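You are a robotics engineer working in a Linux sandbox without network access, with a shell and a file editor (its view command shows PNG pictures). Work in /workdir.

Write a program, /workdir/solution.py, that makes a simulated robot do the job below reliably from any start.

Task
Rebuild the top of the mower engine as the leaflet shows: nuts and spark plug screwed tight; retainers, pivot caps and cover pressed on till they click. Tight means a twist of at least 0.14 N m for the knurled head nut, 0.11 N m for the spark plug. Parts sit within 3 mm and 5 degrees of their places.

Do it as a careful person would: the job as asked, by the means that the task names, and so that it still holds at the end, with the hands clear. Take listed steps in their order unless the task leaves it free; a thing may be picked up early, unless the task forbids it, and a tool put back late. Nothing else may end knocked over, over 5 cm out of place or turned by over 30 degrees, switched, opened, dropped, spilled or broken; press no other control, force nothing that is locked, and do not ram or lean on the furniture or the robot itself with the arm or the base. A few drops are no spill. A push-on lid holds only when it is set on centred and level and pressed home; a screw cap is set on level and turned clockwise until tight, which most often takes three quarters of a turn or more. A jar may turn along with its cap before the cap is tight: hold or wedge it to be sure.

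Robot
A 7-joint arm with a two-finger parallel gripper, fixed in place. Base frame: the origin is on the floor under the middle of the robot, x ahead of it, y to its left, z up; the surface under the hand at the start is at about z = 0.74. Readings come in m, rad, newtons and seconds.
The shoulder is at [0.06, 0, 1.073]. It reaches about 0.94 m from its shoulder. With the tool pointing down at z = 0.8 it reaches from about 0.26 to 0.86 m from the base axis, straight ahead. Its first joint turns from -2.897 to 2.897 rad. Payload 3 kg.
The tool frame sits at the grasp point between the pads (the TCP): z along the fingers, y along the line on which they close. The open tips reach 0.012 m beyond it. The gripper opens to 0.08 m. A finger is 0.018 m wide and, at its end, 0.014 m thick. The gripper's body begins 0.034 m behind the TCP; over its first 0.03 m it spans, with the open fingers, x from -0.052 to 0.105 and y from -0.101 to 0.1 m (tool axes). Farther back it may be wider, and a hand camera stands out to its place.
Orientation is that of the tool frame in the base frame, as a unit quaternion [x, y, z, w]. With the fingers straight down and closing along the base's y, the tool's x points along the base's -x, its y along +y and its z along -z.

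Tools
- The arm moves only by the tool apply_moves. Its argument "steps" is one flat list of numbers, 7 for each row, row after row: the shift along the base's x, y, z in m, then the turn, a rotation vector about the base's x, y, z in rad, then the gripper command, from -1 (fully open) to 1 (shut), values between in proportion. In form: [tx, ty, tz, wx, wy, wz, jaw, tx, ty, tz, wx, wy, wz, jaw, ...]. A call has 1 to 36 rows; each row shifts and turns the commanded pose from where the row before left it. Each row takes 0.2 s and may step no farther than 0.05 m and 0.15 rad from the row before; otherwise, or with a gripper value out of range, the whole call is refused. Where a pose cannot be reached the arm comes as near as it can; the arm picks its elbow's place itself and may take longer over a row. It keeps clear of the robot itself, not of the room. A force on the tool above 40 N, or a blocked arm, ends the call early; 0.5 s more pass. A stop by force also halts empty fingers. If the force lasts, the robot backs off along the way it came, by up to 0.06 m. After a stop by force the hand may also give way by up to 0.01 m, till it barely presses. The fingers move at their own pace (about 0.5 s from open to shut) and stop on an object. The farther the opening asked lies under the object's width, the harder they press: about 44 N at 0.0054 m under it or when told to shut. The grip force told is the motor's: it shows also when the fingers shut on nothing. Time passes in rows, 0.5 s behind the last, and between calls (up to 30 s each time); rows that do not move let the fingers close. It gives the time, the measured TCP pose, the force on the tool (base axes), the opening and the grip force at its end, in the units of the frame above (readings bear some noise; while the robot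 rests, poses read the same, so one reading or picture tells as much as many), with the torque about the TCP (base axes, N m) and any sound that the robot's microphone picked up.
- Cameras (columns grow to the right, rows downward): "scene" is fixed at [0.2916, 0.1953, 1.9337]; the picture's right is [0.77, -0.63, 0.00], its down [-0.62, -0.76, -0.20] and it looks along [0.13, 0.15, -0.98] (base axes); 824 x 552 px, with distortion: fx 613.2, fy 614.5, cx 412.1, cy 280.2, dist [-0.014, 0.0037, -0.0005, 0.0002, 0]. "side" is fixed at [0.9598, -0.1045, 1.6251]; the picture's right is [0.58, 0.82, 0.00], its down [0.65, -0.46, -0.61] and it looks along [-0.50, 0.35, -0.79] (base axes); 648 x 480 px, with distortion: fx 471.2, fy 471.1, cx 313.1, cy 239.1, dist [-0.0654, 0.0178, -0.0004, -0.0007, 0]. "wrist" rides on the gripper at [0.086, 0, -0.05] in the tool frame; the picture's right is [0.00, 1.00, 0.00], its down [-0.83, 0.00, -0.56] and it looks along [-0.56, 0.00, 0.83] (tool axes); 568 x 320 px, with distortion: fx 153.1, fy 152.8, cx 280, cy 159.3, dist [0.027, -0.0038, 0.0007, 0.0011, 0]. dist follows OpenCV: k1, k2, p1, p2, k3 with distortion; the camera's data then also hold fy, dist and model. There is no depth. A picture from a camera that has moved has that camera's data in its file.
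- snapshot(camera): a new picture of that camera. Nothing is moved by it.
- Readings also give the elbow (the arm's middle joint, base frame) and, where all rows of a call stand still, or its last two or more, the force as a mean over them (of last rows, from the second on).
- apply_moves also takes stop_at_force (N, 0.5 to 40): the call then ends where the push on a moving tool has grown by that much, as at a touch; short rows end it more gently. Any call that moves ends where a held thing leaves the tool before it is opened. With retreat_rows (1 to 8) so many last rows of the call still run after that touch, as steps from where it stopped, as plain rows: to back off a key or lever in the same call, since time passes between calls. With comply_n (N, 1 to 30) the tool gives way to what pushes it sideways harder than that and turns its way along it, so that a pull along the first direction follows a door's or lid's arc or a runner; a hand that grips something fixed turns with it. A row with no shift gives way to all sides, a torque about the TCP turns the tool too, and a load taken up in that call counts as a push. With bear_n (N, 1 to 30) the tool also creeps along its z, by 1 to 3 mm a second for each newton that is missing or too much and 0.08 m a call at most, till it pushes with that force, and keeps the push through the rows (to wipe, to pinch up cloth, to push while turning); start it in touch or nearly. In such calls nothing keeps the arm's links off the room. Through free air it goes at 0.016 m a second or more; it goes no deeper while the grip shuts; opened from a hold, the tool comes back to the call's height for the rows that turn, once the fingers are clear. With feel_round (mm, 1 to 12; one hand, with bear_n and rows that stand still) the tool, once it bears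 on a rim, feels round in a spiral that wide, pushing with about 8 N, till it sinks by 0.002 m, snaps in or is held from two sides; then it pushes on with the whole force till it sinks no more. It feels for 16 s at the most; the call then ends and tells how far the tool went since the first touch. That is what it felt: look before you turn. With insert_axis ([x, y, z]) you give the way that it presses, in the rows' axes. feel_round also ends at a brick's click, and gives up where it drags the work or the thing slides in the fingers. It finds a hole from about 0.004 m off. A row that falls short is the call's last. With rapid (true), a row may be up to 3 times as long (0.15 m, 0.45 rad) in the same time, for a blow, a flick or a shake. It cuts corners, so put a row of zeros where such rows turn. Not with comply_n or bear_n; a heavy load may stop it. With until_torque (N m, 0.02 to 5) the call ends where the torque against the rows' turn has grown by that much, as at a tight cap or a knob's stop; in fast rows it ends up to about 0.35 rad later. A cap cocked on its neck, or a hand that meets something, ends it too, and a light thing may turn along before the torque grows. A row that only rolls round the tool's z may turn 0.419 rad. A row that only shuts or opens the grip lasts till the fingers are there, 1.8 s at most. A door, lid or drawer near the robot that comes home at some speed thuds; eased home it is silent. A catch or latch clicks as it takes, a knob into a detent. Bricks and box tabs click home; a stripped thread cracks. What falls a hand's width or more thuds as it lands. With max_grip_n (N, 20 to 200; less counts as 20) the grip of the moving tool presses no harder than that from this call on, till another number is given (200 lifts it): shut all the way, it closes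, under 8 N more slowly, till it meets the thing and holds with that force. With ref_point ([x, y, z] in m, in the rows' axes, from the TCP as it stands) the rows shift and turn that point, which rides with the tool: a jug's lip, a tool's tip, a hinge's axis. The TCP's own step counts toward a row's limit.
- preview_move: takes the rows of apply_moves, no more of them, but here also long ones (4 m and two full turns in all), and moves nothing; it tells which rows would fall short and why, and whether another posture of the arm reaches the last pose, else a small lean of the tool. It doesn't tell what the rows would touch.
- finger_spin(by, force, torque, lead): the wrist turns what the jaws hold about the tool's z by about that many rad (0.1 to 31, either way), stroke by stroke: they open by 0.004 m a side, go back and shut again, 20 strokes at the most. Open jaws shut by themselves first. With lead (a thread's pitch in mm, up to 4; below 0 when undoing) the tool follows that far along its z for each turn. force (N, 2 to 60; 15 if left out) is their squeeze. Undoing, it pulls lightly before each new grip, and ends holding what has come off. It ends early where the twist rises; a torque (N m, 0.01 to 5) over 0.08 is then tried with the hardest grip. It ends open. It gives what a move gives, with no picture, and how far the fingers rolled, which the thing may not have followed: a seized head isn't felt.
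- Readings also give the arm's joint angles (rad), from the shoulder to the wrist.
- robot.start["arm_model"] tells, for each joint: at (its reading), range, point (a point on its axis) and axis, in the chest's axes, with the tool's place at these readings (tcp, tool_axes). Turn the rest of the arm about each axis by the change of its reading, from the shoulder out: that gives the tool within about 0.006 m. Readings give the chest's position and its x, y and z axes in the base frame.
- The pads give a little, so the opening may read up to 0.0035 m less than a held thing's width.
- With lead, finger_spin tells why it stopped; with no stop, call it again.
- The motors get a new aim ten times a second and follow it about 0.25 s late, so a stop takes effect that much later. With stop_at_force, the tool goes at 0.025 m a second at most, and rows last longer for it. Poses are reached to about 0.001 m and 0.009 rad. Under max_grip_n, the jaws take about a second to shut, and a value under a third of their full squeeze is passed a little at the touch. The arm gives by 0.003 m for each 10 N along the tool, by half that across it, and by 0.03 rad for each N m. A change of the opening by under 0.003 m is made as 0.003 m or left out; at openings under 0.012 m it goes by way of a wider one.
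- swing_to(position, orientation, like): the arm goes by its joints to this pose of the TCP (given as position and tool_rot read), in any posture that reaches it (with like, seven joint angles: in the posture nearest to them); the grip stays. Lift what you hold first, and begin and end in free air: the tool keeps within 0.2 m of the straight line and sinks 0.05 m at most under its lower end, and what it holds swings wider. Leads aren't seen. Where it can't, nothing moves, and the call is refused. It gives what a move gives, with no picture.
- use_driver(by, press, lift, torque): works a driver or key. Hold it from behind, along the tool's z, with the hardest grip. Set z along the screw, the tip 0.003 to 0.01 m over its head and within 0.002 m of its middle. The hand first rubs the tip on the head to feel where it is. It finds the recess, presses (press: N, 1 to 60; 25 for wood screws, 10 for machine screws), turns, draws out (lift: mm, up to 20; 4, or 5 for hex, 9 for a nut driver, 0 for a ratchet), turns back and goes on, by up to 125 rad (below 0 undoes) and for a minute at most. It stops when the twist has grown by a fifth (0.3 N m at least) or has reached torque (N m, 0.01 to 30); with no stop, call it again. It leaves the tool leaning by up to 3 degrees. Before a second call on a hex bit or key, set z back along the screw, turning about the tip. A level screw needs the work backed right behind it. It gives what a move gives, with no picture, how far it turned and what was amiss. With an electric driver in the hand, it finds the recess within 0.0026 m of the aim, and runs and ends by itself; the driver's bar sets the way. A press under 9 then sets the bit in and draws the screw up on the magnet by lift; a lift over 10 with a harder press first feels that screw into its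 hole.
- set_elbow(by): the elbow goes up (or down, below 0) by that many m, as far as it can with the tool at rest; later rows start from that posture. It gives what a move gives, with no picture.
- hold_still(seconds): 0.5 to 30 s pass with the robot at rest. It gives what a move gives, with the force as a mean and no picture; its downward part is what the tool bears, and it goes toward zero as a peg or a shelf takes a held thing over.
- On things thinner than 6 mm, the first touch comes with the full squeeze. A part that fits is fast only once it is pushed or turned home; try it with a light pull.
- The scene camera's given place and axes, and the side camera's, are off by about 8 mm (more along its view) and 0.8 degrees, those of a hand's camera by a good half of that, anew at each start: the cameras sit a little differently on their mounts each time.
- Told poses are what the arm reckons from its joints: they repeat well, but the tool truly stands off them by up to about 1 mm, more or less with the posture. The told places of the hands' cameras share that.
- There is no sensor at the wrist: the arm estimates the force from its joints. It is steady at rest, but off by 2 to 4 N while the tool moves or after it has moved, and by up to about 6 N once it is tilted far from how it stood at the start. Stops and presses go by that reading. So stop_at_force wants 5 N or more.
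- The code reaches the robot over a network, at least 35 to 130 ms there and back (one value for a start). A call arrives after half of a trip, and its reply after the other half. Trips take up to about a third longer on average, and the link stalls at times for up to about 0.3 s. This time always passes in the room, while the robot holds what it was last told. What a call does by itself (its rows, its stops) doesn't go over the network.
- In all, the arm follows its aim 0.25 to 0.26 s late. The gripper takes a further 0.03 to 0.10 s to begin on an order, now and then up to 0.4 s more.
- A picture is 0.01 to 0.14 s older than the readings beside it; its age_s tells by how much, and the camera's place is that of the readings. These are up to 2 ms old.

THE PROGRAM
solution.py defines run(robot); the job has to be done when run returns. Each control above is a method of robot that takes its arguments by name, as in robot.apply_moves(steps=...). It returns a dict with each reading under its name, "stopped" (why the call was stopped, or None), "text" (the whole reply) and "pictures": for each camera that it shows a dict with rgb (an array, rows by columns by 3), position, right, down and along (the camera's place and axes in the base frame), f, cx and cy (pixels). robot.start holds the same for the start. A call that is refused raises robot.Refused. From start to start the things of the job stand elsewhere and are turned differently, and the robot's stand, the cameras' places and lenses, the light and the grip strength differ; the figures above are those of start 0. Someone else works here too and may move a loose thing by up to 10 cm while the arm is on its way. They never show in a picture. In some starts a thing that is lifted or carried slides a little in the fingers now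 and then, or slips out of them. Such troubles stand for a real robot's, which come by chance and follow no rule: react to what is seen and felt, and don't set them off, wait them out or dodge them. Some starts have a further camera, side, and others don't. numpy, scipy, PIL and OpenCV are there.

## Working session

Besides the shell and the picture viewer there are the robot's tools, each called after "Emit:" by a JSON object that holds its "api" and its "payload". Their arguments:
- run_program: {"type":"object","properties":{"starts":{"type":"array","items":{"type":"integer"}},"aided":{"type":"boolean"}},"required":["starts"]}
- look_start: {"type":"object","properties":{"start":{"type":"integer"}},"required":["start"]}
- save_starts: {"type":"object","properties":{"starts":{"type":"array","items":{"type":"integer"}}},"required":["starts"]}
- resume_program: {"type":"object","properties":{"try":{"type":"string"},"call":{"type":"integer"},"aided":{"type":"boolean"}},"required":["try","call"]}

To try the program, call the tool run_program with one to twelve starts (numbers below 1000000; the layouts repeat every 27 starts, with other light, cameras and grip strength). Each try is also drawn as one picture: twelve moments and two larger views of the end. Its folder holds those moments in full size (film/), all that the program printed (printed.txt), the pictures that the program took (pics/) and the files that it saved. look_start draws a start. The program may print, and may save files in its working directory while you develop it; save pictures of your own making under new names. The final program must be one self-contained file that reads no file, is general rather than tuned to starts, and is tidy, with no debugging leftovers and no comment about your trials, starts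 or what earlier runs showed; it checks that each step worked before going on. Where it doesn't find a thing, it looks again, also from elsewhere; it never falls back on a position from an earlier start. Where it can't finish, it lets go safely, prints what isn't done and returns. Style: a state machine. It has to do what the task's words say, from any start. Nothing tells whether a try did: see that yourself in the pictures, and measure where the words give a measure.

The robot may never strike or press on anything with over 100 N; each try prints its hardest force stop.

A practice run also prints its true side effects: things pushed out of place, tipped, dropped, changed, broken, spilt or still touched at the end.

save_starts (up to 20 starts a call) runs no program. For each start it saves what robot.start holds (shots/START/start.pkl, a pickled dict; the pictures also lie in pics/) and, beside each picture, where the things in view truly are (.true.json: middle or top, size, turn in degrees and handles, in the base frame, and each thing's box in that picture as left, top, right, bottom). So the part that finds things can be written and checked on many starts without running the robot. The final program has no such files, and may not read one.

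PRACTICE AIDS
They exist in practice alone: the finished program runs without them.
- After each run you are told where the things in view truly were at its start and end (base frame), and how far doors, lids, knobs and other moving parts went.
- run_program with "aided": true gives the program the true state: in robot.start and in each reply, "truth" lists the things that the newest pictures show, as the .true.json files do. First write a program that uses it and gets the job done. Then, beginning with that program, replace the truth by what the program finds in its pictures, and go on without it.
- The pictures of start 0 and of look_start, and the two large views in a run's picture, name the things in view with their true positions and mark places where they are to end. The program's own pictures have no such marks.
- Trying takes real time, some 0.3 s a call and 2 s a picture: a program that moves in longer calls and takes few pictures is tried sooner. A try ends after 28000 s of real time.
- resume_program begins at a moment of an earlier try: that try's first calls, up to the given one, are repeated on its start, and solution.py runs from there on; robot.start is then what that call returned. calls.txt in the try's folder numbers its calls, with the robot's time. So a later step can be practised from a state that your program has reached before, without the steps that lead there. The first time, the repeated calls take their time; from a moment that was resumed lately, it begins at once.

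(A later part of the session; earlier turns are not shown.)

```bash
cd /workdir; cat src/e_parts.py src/f_find.py
```

```text
# ------------------------------------------------------------------------------------------------
# The engine and its parts. Round parts have their origin at the foot of their axis; the block,
# the gasket and the head have it on their top face.
# ------------------------------------------------------------------------------------------------

TABLE_GUESS = 0.74
DECK = 160.0        # the block's top face over the table
STUDS = [(-48, 33), (48, 33), (48, -33), (-48, -33)]
SIDES = (16, -16)   # x of the two valves, rocker posts and push rods
POST_Y, ROD_Y, PLUG_Y = 27, 54, -34
ROD_LENGTH = 126


def deck_drawing(eye):
    return np.vstack([frame(-60, 60, -49, 69, 0, 12, 10), circle(0, 0, 0, 18.5, 20, 1)]
                     + [circle(x, ROD_Y, 0, 3.5, 8, 1) for x in SIDES]
                     + [flanks(x, y, 3.7, 8, 40, eye, 4) for x, y in STUDS])


def gasket_drawing(eye):
    return np.vstack([frame(-60, 60, -49, 69, 0, 12, 10), circle(0, 0, 0, 33, 20, 0)]
                     + [circle(x, y, 0, 4.4, 6, 0) for x, y in STUDS]
                     + [circle(x, ROD_Y, 0, 4.2, 6, 0) for x in SIDES])


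def head_drawing(eye):
    return np.vstack([frame(-60, 60, -49, 67, 0, 12, 8), circle(0, PLUG_Y, 0, 7.2, 14, 1),
                      frame(-29.5, 29.5, -13.5, 67.5, 10, 3, 6)]
                     + [circle(x, y, 0, 4.35, 8, 1) for x, y in STUDS])


def silhouette(*bodies, spacing=3.0, marks=()):
    return lambda eye: np.vstack([outline(bodies, eye, spacing), *marks])


def holder_drawing(eye):
    return np.vstack([frame(-80, 80, -30, 30, 23, 2, 8), circle(-55, 0, 23, 7, 16, 1)])


def leaflet_drawing(eye):
    return np.vstack([line((-210, 0, 3), (210, 0, 3), (0, -1, 0), 30, 0)]
                     + [line((x, 10, 17), (x, 75, 130), (np.sign(x), 0, 0), 10, 0) for x in (-216, 216)])


def upright(radius, bottom, top, x=0, y=0):
    return (x, y, bottom), (x, y, top), radius


def box(x0, x1, y0, y1, z0, z1, corner=0):
    return (x0 + corner, y0 + corner, z0), (x1 - corner, y1 - corner, z1), corner


def at(x=0.0, y=0.0, z=0.0, R=np.eye(3)):
    return Pose(np.array([x, y, z]) * MM, R)


@dataclass(eq=False)
class Kind:
    name: str
    count: int
    drawing: object
    boxes: list             # (low corner, high corner, swelling) of the solids that cover it
    colour: str = ""        # its patch of colour as it lies on the table: half sizes and height
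    half: tuple = ()
    level: float = 8.0
    rest: Pose = field(default_factory=at)      # its frame in that of the patch, on the table
    ways: int = 1           # in how many ways round the patch can be read

    @property
    def round(self):
        return len(self.half) == 1


BLOCK = Kind("block", 1, deck_drawing,
             [box(-122, 122, -84, 108, -160, -148), box(-78, 90, -68, 78, -148, -50, 10),
              box(-62, 62, -52, 72, -50, 0, 10), box(-115, 130, -8, 18, -113, -87)]
             + [upright(4, 0, 44, x, y) for x, y in STUDS])
LEAFLET = Kind("leaflet", 1, leaflet_drawing,
               [box(-218, 218, 15.2 * k - 3, 190, 26.6 * k, 26.6 * k + 27) for k in range(10)])
HEAD = Kind("head", 1, head_drawing,
            [box(-60, 60, -49, 69, -34, 0, 10), box(-29.5, 29.5, -13.5, 67.5, 0, 10)]
            + [upright(r, z0, z1, x, y) for x in SIDES
               for y, r, z0, z1 in ((POST_Y, 6.4, 0, 30), (POST_Y, 3.75, 30, 46), (0, 4.5, 0, 29))],
            "grey", (60, 59), 34, at(0, -9, 34), 4)
GASKET = Kind("gasket", 1, gasket_drawing, [box(-60, 60, -49, 69, -1.5, 0, 10)],
              "copper", (60, 59), 15, at(0, -10, 15.3), 4)
STAND = Kind("gasket's stand", 1, None, [box(-40, 40, -40, 60, -15.3, -1.5)])
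COVER = Kind("cover", 1, silhouette(slab(-33.2, 33.2, -44.4, 44.4, 0, 55, 2), spacing=6),
             [box(-33.2, 33.2, -44.4, 44.4, 0, 55), upright(9, 55, 69)], "black", (33, 44), 45, ways=4)
HOLDER = Kind("rod holder", 1, holder_drawing, [box(-80, 80, -30, 30, 0, 23)],
              "pale", (80, 30), 23, ways=2)
ROD = Kind("push rod", 2, silhouette(turned((3, 25), (3, ROD_LENGTH)), spacing=5),
           [upright(3, 0, ROD_LENGTH)])
ROCKER = Kind("rocker", 2, silhouette(slab(-8, 8, -33, 33, 0, 10, 2), spacing=4),
              [box(-8, 8, -33, 33, 0, 10)], "black", (8, 33))
PLUG = Kind("spark plug", 1,
            silhouette(turned((6.5, 0), (6.5, 12)), turned((9, 12), (9, 17)), turned((10.8, 17), (10.8, 32)),
                       turned((6.7, 32), (5.7, 62)), turned((3, 62), (3, 70))),
            [upright(6.5, 0, 12), upright(11.5, 12, 32), upright(6.7, 32, 70)],
            "grey", (8, 33), 10, at(0, 35, 10, turn([1, 0, 0], 90 * DEG)), 2)
NUT = Kind("nut", 4, silhouette(turned((10, 0), (10, 3)), turned((9, 3), (9, 18))),
           [upright(10, 0, 18)], "brass", (9.5,))
SPRING = Kind("spring", 2, silhouette(turned((10.4, 0), (10.4, 20))), [upright(10.4, 0, 20)],
              "blue", (10.4,))
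RETAINER = Kind("retainer", 2, silhouette(turned((10.5, 0), (10.5, 8))), [upright(10.5, 0, 8)],
                "grey", (10.5,))
CAP = Kind("pivot cap", 2, silhouette(turned((6, 0), (6, 6)), turned((7.3, 6), (7.3, 15.5)), spacing=2.5),
           [upright(7.3, 0, 15.5)], "red", (7.3,))
LOOSE = (HEAD, GASKET, COVER, ROCKER, PLUG, NUT, SPRING, CAP, RETAINER)


@dataclass(eq=False)
class Thing:
    kind: Kind
    pose: Pose

    @property
    def solids(self):
        return [Solid(self.pose, *shape) for shape in self.kind.boxes]

    @property
    def patch(self):
        return self.pose @ self.kind.rest.inverse()


def solids_of(things):
    return [solid for thing in things for solid in thing.solids]


# ------------------------------------------------------------------------------------------------
# Finding things
# ------------------------------------------------------------------------------------------------

def find_deck(view, table):
    """The pose of the block's top face, known by the dark disc of its piston, or None."""
    sheet = Sheet([view], np.r_[view.camera.p[:2], table + DECK * MM], 460, 2.0)
    light = sheet.blend(lambda v: v.tint[..., 2])
    radius = np.linalg.norm(sheet.offsets(45), axis=-1)
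    disc = radius < 46
    pattern = np.interp(radius, [17, 20, 31, 35], [-1.0, -0.55, -0.55, 0.0])
    pattern = np.float32((pattern - pattern[disc].mean()) * disc)
    mean, seen = sheet.mean(light, disc)
    spread = np.maximum(sheet.mean(light ** 2, disc)[0] - mean ** 2, 0) + 1e-3
    score = cv2.filter2D(light, -1, pattern) / np.sqrt(spread * np.sum(pattern ** 2) * disc.sum())
    score *= (seen > 0.99) & (sheet.mean(sheet.share("grey", "black"), disc)[0] > 0.8)
    if score.max() < 0.6:
        return None
    middle = sheet.point(*np.unravel_index(score.argmax(), score.shape))
    poses = [Pose.flat(*middle, yaw * DEG) for yaw in range(0, 360, 3)]
    rows = np.vstack([frame(-60, 60, -49, 69, 0, 12, 10)] + [circle(x, ROD_Y, 0, 3.5, 8, 1) for x in SIDES])
    found = fit([view], deck_drawing, poses[np.argmax(contrast(view, poses, rows))], FLAT_ANY_HEIGHT)
    return found.pose if found.match > 0.5 else None


class Table:
    """The table's top within reach: all but stretches without wood that are wider than any part."""

    def __init__(self, views, deck, shoulder):
        self.top = deck(z=-DECK)[2]
        self.sheet = Sheet(views, deck(z=-DECK), 800, 4.0, Thing(BLOCK, deck).solids)
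        bare = self.sheet.share("wood", "shade", "pale") < 0.5
        wide = ndimage.distance_transform_edt(bare, self.sheet.step) > 75
        self.inland = np.minimum(ndimage.distance_transform_edt(~wide, self.sheet.step) - 75,
                                 980 - np.linalg.norm((self.sheet.points - shoulder)[..., :2], axis=-1) / MM)

    def margin(self, points):
        """How far (mm) the points lie inside the table's top."""
        cells = (np.asarray(points) - self.sheet.middle)[..., :2] / MM / self.sheet.step
        return ndimage.map_coordinates(self.inland, np.moveaxis(cells + self.sheet.size // 2, -1, 0),
                                       order=1, cval=-1)


def find_leaflet(table, deck):
    """The leaflet on its stand, known by the long edge between its paper and the table, or None."""
    sheet = table.sheet
    allowed = np.all(abs(deck.local(sheet.points) - [0, 175, -DECK]) < [550, 275, 1], -1)
    paper, wood = sheet.share("grey", "black"), sheet.share("wood", "shade", "pale")
    offsets, found = sheet.offsets(250), []
    for yaw in deck.yaw + np.arange(-45, 46, 2) * DEG:
        x, y, _ = np.moveaxis(offsets @ turn(UP, yaw), -1, 0)
        score = (allowed * sheet.mean(paper, (abs(x) < 212) & (abs(y - 16) < 12))[0]
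                 * sheet.mean(wood, (abs(x) < 216) & (abs(y + 12) < 8))[0]
                 * (1 + sheet.mean(wood, (abs(abs(x) - 232) < 10) & (abs(y - 6) < 10))[0]) / 2)
        found.append((score.max(), Pose(sheet.point(*np.unravel_index(score.argmax(), score.shape)),
                                        turn(UP, yaw))))
    score, pose = max(found, key=lambda pair: pair[0])
    return Thing(LEAFLET, fit(sheet.views, leaflet_drawing, pose, FLAT).pose) if score > 0.55 else None


def patches(sheet, kind, table):
    """(score, pose on the table) where a patch of the kind's colour and shape stands out."""
    own, wood = sheet.share(kind.colour), sheet.share("wood", "shade", "pale")
    allowed = table.margin(sheet.points) > 8
    margin = 2 + 0.1 * min(kind.half)
    offsets = sheet.offsets(np.linalg.norm(kind.half) + 3 * margin + 6)
    best, best_yaw = np.zeros_like(own), np.zeros_like(own)
    for yaw in [0] if kind.round else np.arange(0, np.pi, min(12 * DEG, 8 / max(kind.half))):
        local = abs(offsets @ turn(UP, yaw))[..., :2]
        out = np.linalg.norm(local, axis=-1) - kind.half if kind.round else (local - kind.half).max(-1)
        inner, outer = (out < -margin / 2) & (out > -22), (out > margin) & (out < 2 * margin + 4)
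        inside, seen = sheet.mean(own, inner)
        score = ((inside - sheet.mean(own, outer)[0]) * (seen > 0.5) * allowed
                 * np.interp(sheet.mean(wood, outer)[0], [0.4, 0.72], [0, 1]))
        best_yaw[score > best] = yaw
        best = np.maximum(best, score)
    for _ in range(kind.count + 2):
        cell = np.unravel_index(best.argmax(), best.shape)
        if best[cell] > 0.35:
            yield best[cell], Pose.flat(*sheet.point(*cell)[:2], table.top, best_yaw[cell])
        cv2.circle(best, (int(cell[1]), int(cell[0])), int(max(*kind.half, 16) / sheet.step), 0, -1)


def nearest_views(views, point, hiding, count):
    """The closest few views that have the point in sight."""
    clear = [view for view in views
             if view.sample(view.clear_of(hiding), view.pixels(point[None]))[0] > 0.99]
    return sorted(clear, key=lambda view: np.linalg.norm(view.camera.p - point))[:count]


def find_things(views, wanted, known, table, middle, half):
    """Things lying on the table round middle, beside the known ones; wanted has counts by kind."""
    found = []
    for kind, count in wanted.items():
        hiding = solids_of(known + found)
        sheet = Sheet(views, np.r_[middle[:2], table.top + kind.level * MM], half,
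                      2.5 if min(kind.half) < 12 else 5.0, hiding)
        rated = []
        for score, patch in patches(sheet, kind, table):
            pose = patch @ kind.rest
            near = nearest_views(views, patch(z=kind.level), hiding, 3)
            if near and not kind.round:
                best = max((fit(near, kind.drawing, patch.moved(yaw=2 * np.pi * way / kind.ways) @ kind.rest,
                                FLAT, (5, 3, 2, 1.5)) for way in range(kind.ways)), key=lambda f: f.match)
                score, pose = score * min(best.match / 0.7, 1), best.pose
            rated.append((score, Thing(kind, pose)))
        rated.sort(key=lambda pair: -pair[0])
        DEBUG.append((kind, rated))
        found += [thing for score, thing in rated[:count] if score > 0.4]
    return found


DEBUG = []
```

```bash
cd /workdir; cat src/g_arm.py src/h_plan.py
```

```text
# ------------------------------------------------------------------------------------------------
# Moving
# ------------------------------------------------------------------------------------------------

def between(a, b, step, angle):
    """Evenly spaced poses from a (left out) to b, at most step (mm) and angle apart."""
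    shift, twist = b.p - a.p, rotvec(b.R @ a.R.T)
    count = int(np.ceil(max(np.linalg.norm(shift) / (step * MM), np.linalg.norm(twist) / angle, 1e-6)))
    return [Pose(a.p + shift * k / count, turn(twist, k / count) @ a.R) for k in range(1, count + 1)]


class Arm:
    """The robot's controls in terms of poses and millimetres, and its latest readings."""

    SHUT = 0.0

    def __init__(self, robot):
        self.robot = robot
        self.chain = Chain(robot.start)
        self.mount = np.zeros(6)
        self.read(robot.start)
        self.aim, self.aim_known = self.pose, False
        self.opening = min(self.gap, 80.0) if robot.start["grip_force"] < 3 else self.SHUT
        self.eye = self.pose.inverse() @ View(robot.snapshot(camera="wrist")["pictures"]["wrist"]).told

    def read(self, reply):
        self.reply = reply
        self.pose = Pose(reply["position"], Rotation.from_quat(reply["tool_rot"]).as_matrix())
        self.joints = np.array(reply["joint angles"])
        self.gap = reply["finger_gap"] / MM
        self.force = np.array(reply.get("mean force", reply["ft_force"]))
        self.twist = reply["wrist_torque"][2]
        self.stopped = reply["stopped"]
        self.snapped = any(word in str(reply.get("heard", "")) for word in ("snap", "click"))

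    def send(self, stops, **options):
        """Runs one row for each (pose, opening); False if the robot stopped short."""
        for first in range(0, len(stops), 36):
            steps = []
            for pose, opening in stops[first:first + 36]:
                steps += [*(pose.p - self.aim.p), *rotvec(pose.R @ self.aim.R.T), 1 - opening / 40]
                self.aim, self.opening = pose, opening
            self.read(self.robot.apply_moves(steps=[float(v) for v in steps], **options))
            if self.stopped or "bear_n" in options:
                self.aim, self.aim_known = self.pose, False
            if self.stopped:
                return False
        return True

    def follow(self, poses, step=40.0, rest=2, **options):
        """Goes along straight lines through the poses; False if the robot stopped short."""
        rows, last = [], self.aim
        for pose in poses:
            rows += between(last, pose, step, 0.14)
            last = pose
        return self.send([(pose, self.opening) for pose in rows + [last] * rest], **options)

    def glide(self, *poses, step=40.0):
        """Goes through free air, and learns from the readings where the commanded pose stands."""
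        if not self.follow(poses, step):
            raise Trouble("the arm was stopped on its way")
        shift, twist = self.pose.p - self.aim.p, rotvec(self.pose.R @ self.aim.R.T)
        if np.linalg.norm(shift) > 20 * MM:
            self.aim = self.pose
            raise Trouble("the arm fell short of its goal")
        gain = 0.4 if self.aim_known and np.linalg.norm(shift) < 2 * MM else 1.0
        self.aim = Pose(self.aim.p + gain * shift, turn(twist, gain) @ self.aim.R)
        self.aim_known = True

    def settle(self, pose, step=40.0):
        """Glides to the pose and corrects what is left."""
        for _ in range(3):
            self.glide(pose, step=step)
            if (np.linalg.norm(self.pose.p - pose.p) < 0.55 * MM
                    and np.linalg.norm(rotvec(self.pose.R @ pose.R.T)) < 0.009):
                break

    def touch(self, pose, newtons=6.0, step=4.0):
        """Goes slowly toward the pose; True if it met something on the way."""
        return not self.follow([pose], step, stop_at_force=newtons)

    def swing(self, pose, joints):
        try:
            self.read(self.robot.swing_to(
                position=pose.p.tolist(), orientation=Rotation.from_matrix(pose.R).as_quat().tolist(),
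                like=joints.tolist()))
        except self.robot.Refused as refusal:
            raise Trouble(f"a swing was refused: {refusal}") from refusal
        self.aim, self.aim_known = self.pose, False
        if self.stopped:
            raise Trouble("a swing was stopped")

    def grip(self, opening, **options):
        self.send([(self.aim, float(np.clip(opening, 0, 80)))], **options)

    def look(self):
        picture = self.robot.snapshot(camera="wrist")["pictures"]["wrist"]
        return View(picture, self.mount, self.pose, self.gap)

    def viewpoint(self, target, yaw, pitch, distance):
        """The tool pose that has the target in the middle of the picture, distance (mm) away."""
        R = pointing(yaw, pitch)
        return Pose(target - R @ self.eye(0, 0, distance), R)


# ------------------------------------------------------------------------------------------------
# Grasps
# ------------------------------------------------------------------------------------------------

@dataclass(eq=False)
class Grasp:
    tool: Pose          # the tool in the thing's frame before the jaws close ...
    held: Pose          # ... and after they have pulled the thing straight
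    width: float
    opening: float
    cost: float = 0.0


@dataclass
class Seat:
    """A place where the jaws can close on a thing, in the frame of its patch on the table."""
    width: float
    tips: float         # height of the finger tips, and the highest that still gives a hold
    highest: float
    yaws: tuple
    ys: tuple = (0,)
    spare: float = 9.0
    skew: float = 0.0   # degrees by which the closing jaws may turn the thing
    cost: float = 0.0

    def grasp(self, kind, y, yaw, pitch, skew=0.0, roll=0.0, aside=0.0, spare=None):
        opening = min(self.width / np.cos(skew) + 18 * abs(np.tan(skew)) + (spare or self.spare), 80)
        along = np.clip(pitch / (6 * DEG), -3.5, 3.5)
        height = max(self.tips, 2 + (9 - abs(along)) * np.sin(abs(pitch))
                     + (opening / 2 + 14 + abs(aside)) * np.sin(abs(roll)))
        if height + self.width / 2 * np.sin(abs(roll)) > self.highest:
            return None
        frame = kind.rest.inverse() @ at(0, y, height)
        held = frame @ at(R=pointing(yaw, pitch)) @ at(-along, 0, -12)
        tool = (frame @ at(R=pointing(yaw + skew, pitch) @ turn([1, 0, 0], roll))
                @ at(-along, aside, -12))
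        return Grasp(tool, held, self.width, opening,
                     self.cost + (abs(pitch) / 2 + abs(skew) / 3 + abs(roll)) / DEG + abs(y - self.ys[0]) / 3)


ANY_YAW, ACROSS, ALONG = tuple(range(0, 360, 15)), (90, 270), (0, 180)
SEATS = {
    HEAD: [Seat(59, 35.5, 40, ACROSS, (1,), 15)],
    COVER: [Seat(66.4, 38, 45, ACROSS, (0,), 14), Seat(18, 58, 63, ANY_YAW, spare=14, skew=8, cost=10)],
    ROCKER: [Seat(16, 2, 7, ACROSS, (0, -12, 12, -23, 23), skew=40),
             Seat(66, 2, 7, ALONG, spare=14, skew=8, cost=10)],
    PLUG: [Seat(13, 3, 8.5, ACROSS, (-10, -20, -30, 33), 11, 35, 10), Seat(23, 3, 8.5, ACROSS, (12,), 9, 30, 10),
           Seat(70, 3, 8.5, ALONG, spare=10, cost=30)],
    ROD: [Seat(6, ROD_LENGTH - 14, ROD_LENGTH, ACROSS, spare=14),
          Seat(6, ROD_LENGTH - 14, ROD_LENGTH, ANY_YAW, spare=14, cost=15)],
    NUT: [Seat(18, 6, 13, ANY_YAW, spare=10, skew=8)],
    SPRING: [Seat(20.8, 11, 14, ANY_YAW, skew=8)],
    RETAINER: [Seat(21, 2, 5.8, ANY_YAW, skew=8)],
    CAP: [Seat(14.6, 7.5, 12, ANY_YAW, skew=8)],
}


def plain_grasps(kind, seats=None, pitches=(0, -10, 10, -20, 18, -30, -40)):
    grasps = [seat.grasp(kind, y, yaw * DEG, pitch * DEG) for seat in seats or SEATS[kind]
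              for y in seat.ys for yaw in seat.yaws for pitch in pitches]
    return [grasp for grasp in grasps if grasp]


def mounting_grasps(kind):
    """The holds from which a thing can be put in its place."""
    if kind is PLUG:
        tools = [PLUG.rest.inverse() @ at(0, -13, 16.5, pointing(-90 * DEG, -pitch * DEG)) for pitch in (35, 42, 28)]
        return [Grasp(tool, tool, 13, 24, 7 * k) for k, tool in enumerate(tools)]
    if kind is ROD:
        return plain_grasps(kind)
    return plain_grasps(kind, [replace(SEATS[kind][0], ys=SEATS[kind][0].ys[:1])], (0,))


def makeshift_grasps(kind, count=5000):
    """Many skewed, leant and lopsided holds, for moving a thing out of a tight corner."""
    dice, grasps = np.random.default_rng(0), []
    for seat in dice.choice(SEATS[kind], count):
        spare = dice.choice([6.0, seat.spare])
        grasps.append(seat.grasp(kind, dice.choice(seat.ys), dice.choice(seat.yaws) * DEG,
                                 dice.uniform(-50, 26) * DEG, dice.uniform(-1, 1) * seat.skew * DEG,
                                 dice.triangular(-16, 0, 16) * DEG * (kind not in (HEAD, COVER)),
                                 dice.uniform(-1, 1) * (spare / 2 - 2), spare))
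    return [grasp for grasp in grasps if grasp]


def load_balls(thing):
    """Balls that cover a thing, in the frame in which its pose is given."""
    balls = []
    for low, high, radius in thing.kind.boxes:
        ticks = [np.unique(np.linspace(a, b, int((b - a) / 14) + 2)) for a, b in zip(low, high)]
        balls.append(lattice(*ticks, radius + 5))
    balls = np.vstack(balls)
    return np.c_[thing.pose.points(balls[:, :3]) / MM, balls[:, 3]]


# ------------------------------------------------------------------------------------------------
# Planning
# ------------------------------------------------------------------------------------------------

@dataclass
class Spot:
    """A tool pose with its posture, and the way from there up to where the arm can swing freely."""
    pose: Pose
    joints: np.ndarray
    way: list
    top_joints: np.ndarray


class Planner:
    """Knows where everything stands and finds ways for the arm that keep clear of it."""

    HOVER = 50.0
    SWIVELS = (0.0, 0.45, -0.45, 0.8, -0.8)

    def __init__(self, chain, table, things):
        self.chain, self.table, self.things = chain, table, things
        self.care = 6.0     # the room that the hand's body is given; the arm gets twice as much
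        foot = Pose(np.r_[chain.shoulder[:2], table])
        self.body = [Solid(foot, *upright(100, -100, 220)), Solid(foot, *upright(130, 220, 420))]

    def rate(self, poses, gap, but=(), load=None, seed=None, swivel=None):
        """The room (mm) to spare at each tool pose, below 0 if there is none, and the postures."""
        solids = solids_of(thing for thing in self.things if thing not in but)
        balls = np.array([hand_balls(one, self.care) for one in np.atleast_1d(gap)])
        if load is not None:
            balls = np.concatenate([balls, load_balls(load)[None]], 1)
        radii = balls[0, :, 3]
        centres = (np.array([pose.p for pose in poses])[:, None]
                   + balls[..., :3] @ np.array([pose.R.T for pose in poses]) * MM)
        spare = room(solids + self.body, centres, radii)
        spare[((centres[..., 2] - self.table) / MM - radii).min(1) < -0.5] = -99
        q, some = np.zeros((len(poses), 7)), np.flatnonzero(spare > -10)
        if len(some):
            q[some], good = self.chain.solve([poses[k] for k in some], swivel, seed)
            centres, radii = self.chain.arm_balls(q[some])
            radii = radii + 2 * self.care
            good &= ((centres[..., 2] - self.table) / MM - radii).min(1) > 0
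            spare[some] = np.where(good, np.minimum(spare[some], room(solids, centres, radii)), -99)
        return spare, q

    def passes(self, start, joints, poses, gap, but=(), load=None):
        """The posture at the end of straight lines through the poses, or None if they are barred."""
        path = [start]
        for pose in poses:
            path += between(path[-1], pose, 12, 0.1)
        spare, q = self.rate(path, gap, but, load, joints)
        smooth = abs(np.diff(q, axis=0)).max() < 0.5
        return q[-1] if smooth and spare[1:].min() >= min(max(spare[0], -8) - 0.5, 0) else None

    def way_up(self, pose, joints, gap, load=None):
        """A Spot for the pose, or None if there is no way from it up above everything."""
        balls = np.vstack([hand_balls(gap, self.care)] + ([] if load is None else [load_balls(load)]))
        azimuth, radius = self.chain.azimuth(pose.p), self.chain.radius(pose.p)
        lean = rotvec(pose.R @ pointing(Pose(pose.p, pose.R @ pointing(0).T).yaw).T)
        tops = []
        for aside, wanted, upright_share in itertools.product(
                (0, 0.25, -0.25), (np.clip(radius, 0.38, 0.7), 0.6, 0.48), (0, 1)):
            R = turn(UP, aside) @ turn(lean, -upright_share) @ pose.R
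            height = self.table + (320 - ((balls[:, :3] @ R[2]) - balls[:, 3]).min()) * MM
            tops.append(Pose(np.r_[self.chain.shoulder[:2], max(height, pose.p[2])]
                             + wanted * heading(azimuth + aside), R))
        spare, _ = self.rate(tops, gap, (), load, joints)
        tops = [top for top, free in zip(tops, spare) if free > 0][:8]
        for shift in (0 * UP, 50 * UP, -50 * pose.R[:, 2], 120 * UP, -120 * pose.R[:, 2], 220 * UP):
            first = pose.shifted(shift * MM)
            halfway = self.passes(pose, joints, [first], gap, (), load)
            for top in tops if halfway is not None else ():
                end = self.passes(first, halfway, [top], gap, (), load)
                if end is not None:
                    return Spot(pose, joints, [first, top], end)
        return None

    def grasps(self, thing, choice, but=()):
        """(grasp, posture) for those of the grasps that have room, the most promising first."""
        for swivel in self.SWIVELS:
            spare, q = self.rate([thing.pose @ grasp.tool for grasp in choice],
                                 [grasp.opening for grasp in choice], (thing, *but), swivel=swivel)
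            cost = ([grasp.cost for grasp in choice] + 10 * np.maximum(abs(q[:, 6]) - 2.2, 0)
                    + 30 * np.maximum(1.0 - q[:, 3], 0) - 12 / self.care * np.minimum(spare, 8))
            yield from [(choice[k], q[k]) for k in np.argsort(cost) if spare[k] >= 0][:10]

    def approach(self, thing, grasp, joints, load=None):
        """The Spot from which the tool goes straight to the grasp and comes back, or None."""
        tool = thing.pose @ grasp.tool
        inward = -heading(self.chain.azimuth(tool.p))
        for back in (-tool.R[:, 2], UP, unit(UP + 0.5 * inward), unit(UP - 0.5 * inward)):
            hover = tool.shifted(back * self.HOVER * MM)
            there = self.passes(tool, joints, [hover], grasp.opening, (thing,))
            if there is not None:
                spot = self.way_up(hover, there, grasp.opening, load)
                if spot:
                    return spot
        return None
```

```bash
cd /workdir; cat solution.py; cat dev/lib.py dev/rec.py
```

```text
import sys; sys.path.insert(0,'/workdir/dev')
from lib import *
from rec import Rec
import time
def run(robot):
    robot=Rec(robot); a=Arm(robot); ch=a.chain
    def go(poses):
        q,ok=ch.solve(poses,0.)
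        if not ok.any(): print('none'); return False
        k=ok.argmax(); a.swing(poses[k],q[k]); a.glide(poses[k]); return True
    az0=ch.azimuth(a.pose.p); deck=None
    for d in (0,-50,50):
        az=az0+d*DEG; t=np.r_[ch.shoulder[:2],.74]+.52*heading(az)
        go([a.viewpoint(t,az,-30*DEG,520)]); robot.tag='over'; deck=find_deck(a.look(),.74)
        if deck: break
    print(d,deck.p.round(3),round(deck.yaw/DEG,1))
    az=ch.azimuth(deck.p); robot.tag='cal'; V=[]
    for yaw,pitch,dist in ((0,-30,230),(-90,0,190),(0,0,165),(90,0,190),(180,-10,190)):
        if go([a.viewpoint(deck(0,10,0),az+yaw*DEG,p*DEG,dist) for p in (pitch,pitch+10,pitch+20)]): V.append(a.look())
    f=fit(V,deck_drawing,deck,FLAT_ANY_HEIGHT,(10,8,6,4,3,2,1.5),calibrate=True); print(f.pose.p.round(4),round(f.pose.yaw/DEG,2),round(f.match,2),(f.mount*1000).round(1))
    robot.tag='survey'
    a.glide(a.pose.raised(60))
    for x,y in ((0,170),(190,130),(380,20),(220,-100),(-150,-120),(-380,0),(-200,110)):
        t=deck(x,y,-160); az=ch.azimuth(t)
        c=[a.viewpoint(t-k*.03*heading(az),az+yaw*DEG,-34*DEG,410) for k in range(10) for yaw in (0,180)]
        if go(c): a.look()
import glob,os,sys,pickle
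sys.path.insert(0,'/workdir/dev')
_src=''.join(open(f).read() for f in sorted(glob.glob('/workdir/src/*.py')))
open('/workdir/tmp/_all.py','w').write(_src)
exec(compile(_src,'/workdir/tmp/_all.py','exec'))
from u import load,truth,grid
def handof(r): return Pose(r['position'],Rotation.from_quat(r['tool_rot']).as_matrix())
def u8(a): return np.clip(a,0,255).astype(np.uint8)
def label(im,t,xy=(4,16),c=(255,255,0),s=.55): cv2.putText(im,str(t),tuple(int(v) for v in xy),0,s,c,1,cv2.LINE_AA); return im
from rec import views as rawviews
def getviews(run,tag=None,mount=None):
    return [View(p,mount,handof(r),r['finger_gap']*1000) for t,r,p in rawviews(run) if tag is None or t==tag]
def overlay(v,drawing,pose,half=90,size=400,c=(0,0,0)):
    cw=pose(*c); eye=v.camera.p; d=np.linalg.norm(cw-eye); az=(cw-eye)/d; ax=unit(v.camera.R[:,0]-az*(az@v.camera.R[:,0])); ay=np.cross(az,ax)
    a=(np.arange(size)-(size-1)/2)*2*half*MM/size; U,W=np.meshgrid(a,a)
    im=u8(cv2.remap(v.rgb,v.pixels(cw+U[...,None]*ax+W[...,None]*ay).astype(np.float32),None,cv2.INTER_CUBIC))
    if drawing:
        X=pose.points(drawing(pose.local(eye))[:,:3])-eye
        for q in np.stack([X@ax,X@ay],1)/(X@az)[:,None]*d*size/2/(half*MM)+(size-1)/2: cv2.circle(im,tuple(int(t*16) for t in q),14,(0,255,0),-1,cv2.LINE_AA,4)
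    return im
SURVEY={}
for _d in sorted(glob.glob('/workdir/runs/03[789]_*')+glob.glob('/workdir/runs/040_*')):
    _s=int(_d.split('start')[1])
    if _s not in (30,40,41): SURVEY[_s%27]=os.path.basename(_d)
def alltruth(L):
    T={}
    for s in (L,L+27):
        if os.path.exists(f'/workdir/shots/{s}'):
            for t in truth(s): T[(t['name'],tuple(np.round(t['centre'],2)))]=t
    return list(T.values())
def calib(L):
    p,R,m=pickle.load(open('/workdir/tmp/cal.pkl','rb'))[L]; return Pose(p,R),m
def survey(L,tags=('survey','over')):
    deck,m=calib(L); return deck,[v for t in tags for v in getviews(SURVEY[L],t,m)]
def plane(deck,x0,x1,y0,y1,z,step):
    X,Y=np.meshgrid(np.arange(x0,x1,step),np.arange(y1,y0,-step)); return deck.points(np.stack([X,Y,X*0+z],-1))
def things(L):
    K={k.name:k for k in (BLOCK,LEAFLET,HOLDER)+LOOSE}
    return [Thing(K[n],Pose(p,R)) for n,p,R in pickle.load(open(f'/workdir/tmp/things{L}.pkl','rb'))]
import pickle,atexit
class Rec:
    """Wraps the robot, and keeps every picture with the readings beside it."""
    def __init__(s,robot):
        s.r=robot; s.start=robot.start; s.Refused=robot.Refused; s.last={k:v for k,v in robot.start.items() if k!='pictures'}; s.n=0; s.tag=''
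        s.f=open('views.pkl','wb'); s.count=0
    def __getattr__(s,name):
        f=getattr(s.r,name)
        def call(**kw):
            out=f(**kw); s.n+=1
            if name=='snapshot':
                pickle.dump((s.tag,dict(s.last,truth=out.get('truth'),call=s.n),dict(out['pictures'][kw['camera']])),s.f); s.f.flush(); s.count+=1
            else: s.last={k:v for k,v in out.items() if k not in('pictures','truth')}
            return out
        return call
def views(run):
    import glob
    d=sorted(glob.glob(f'/workdir/runs/{run}*'))[-1]; out=[]
    with open(d+'/views.pkl','rb') as f:
        while True:
            try: out.append(pickle.load(f))
            except EOFError: return out
```

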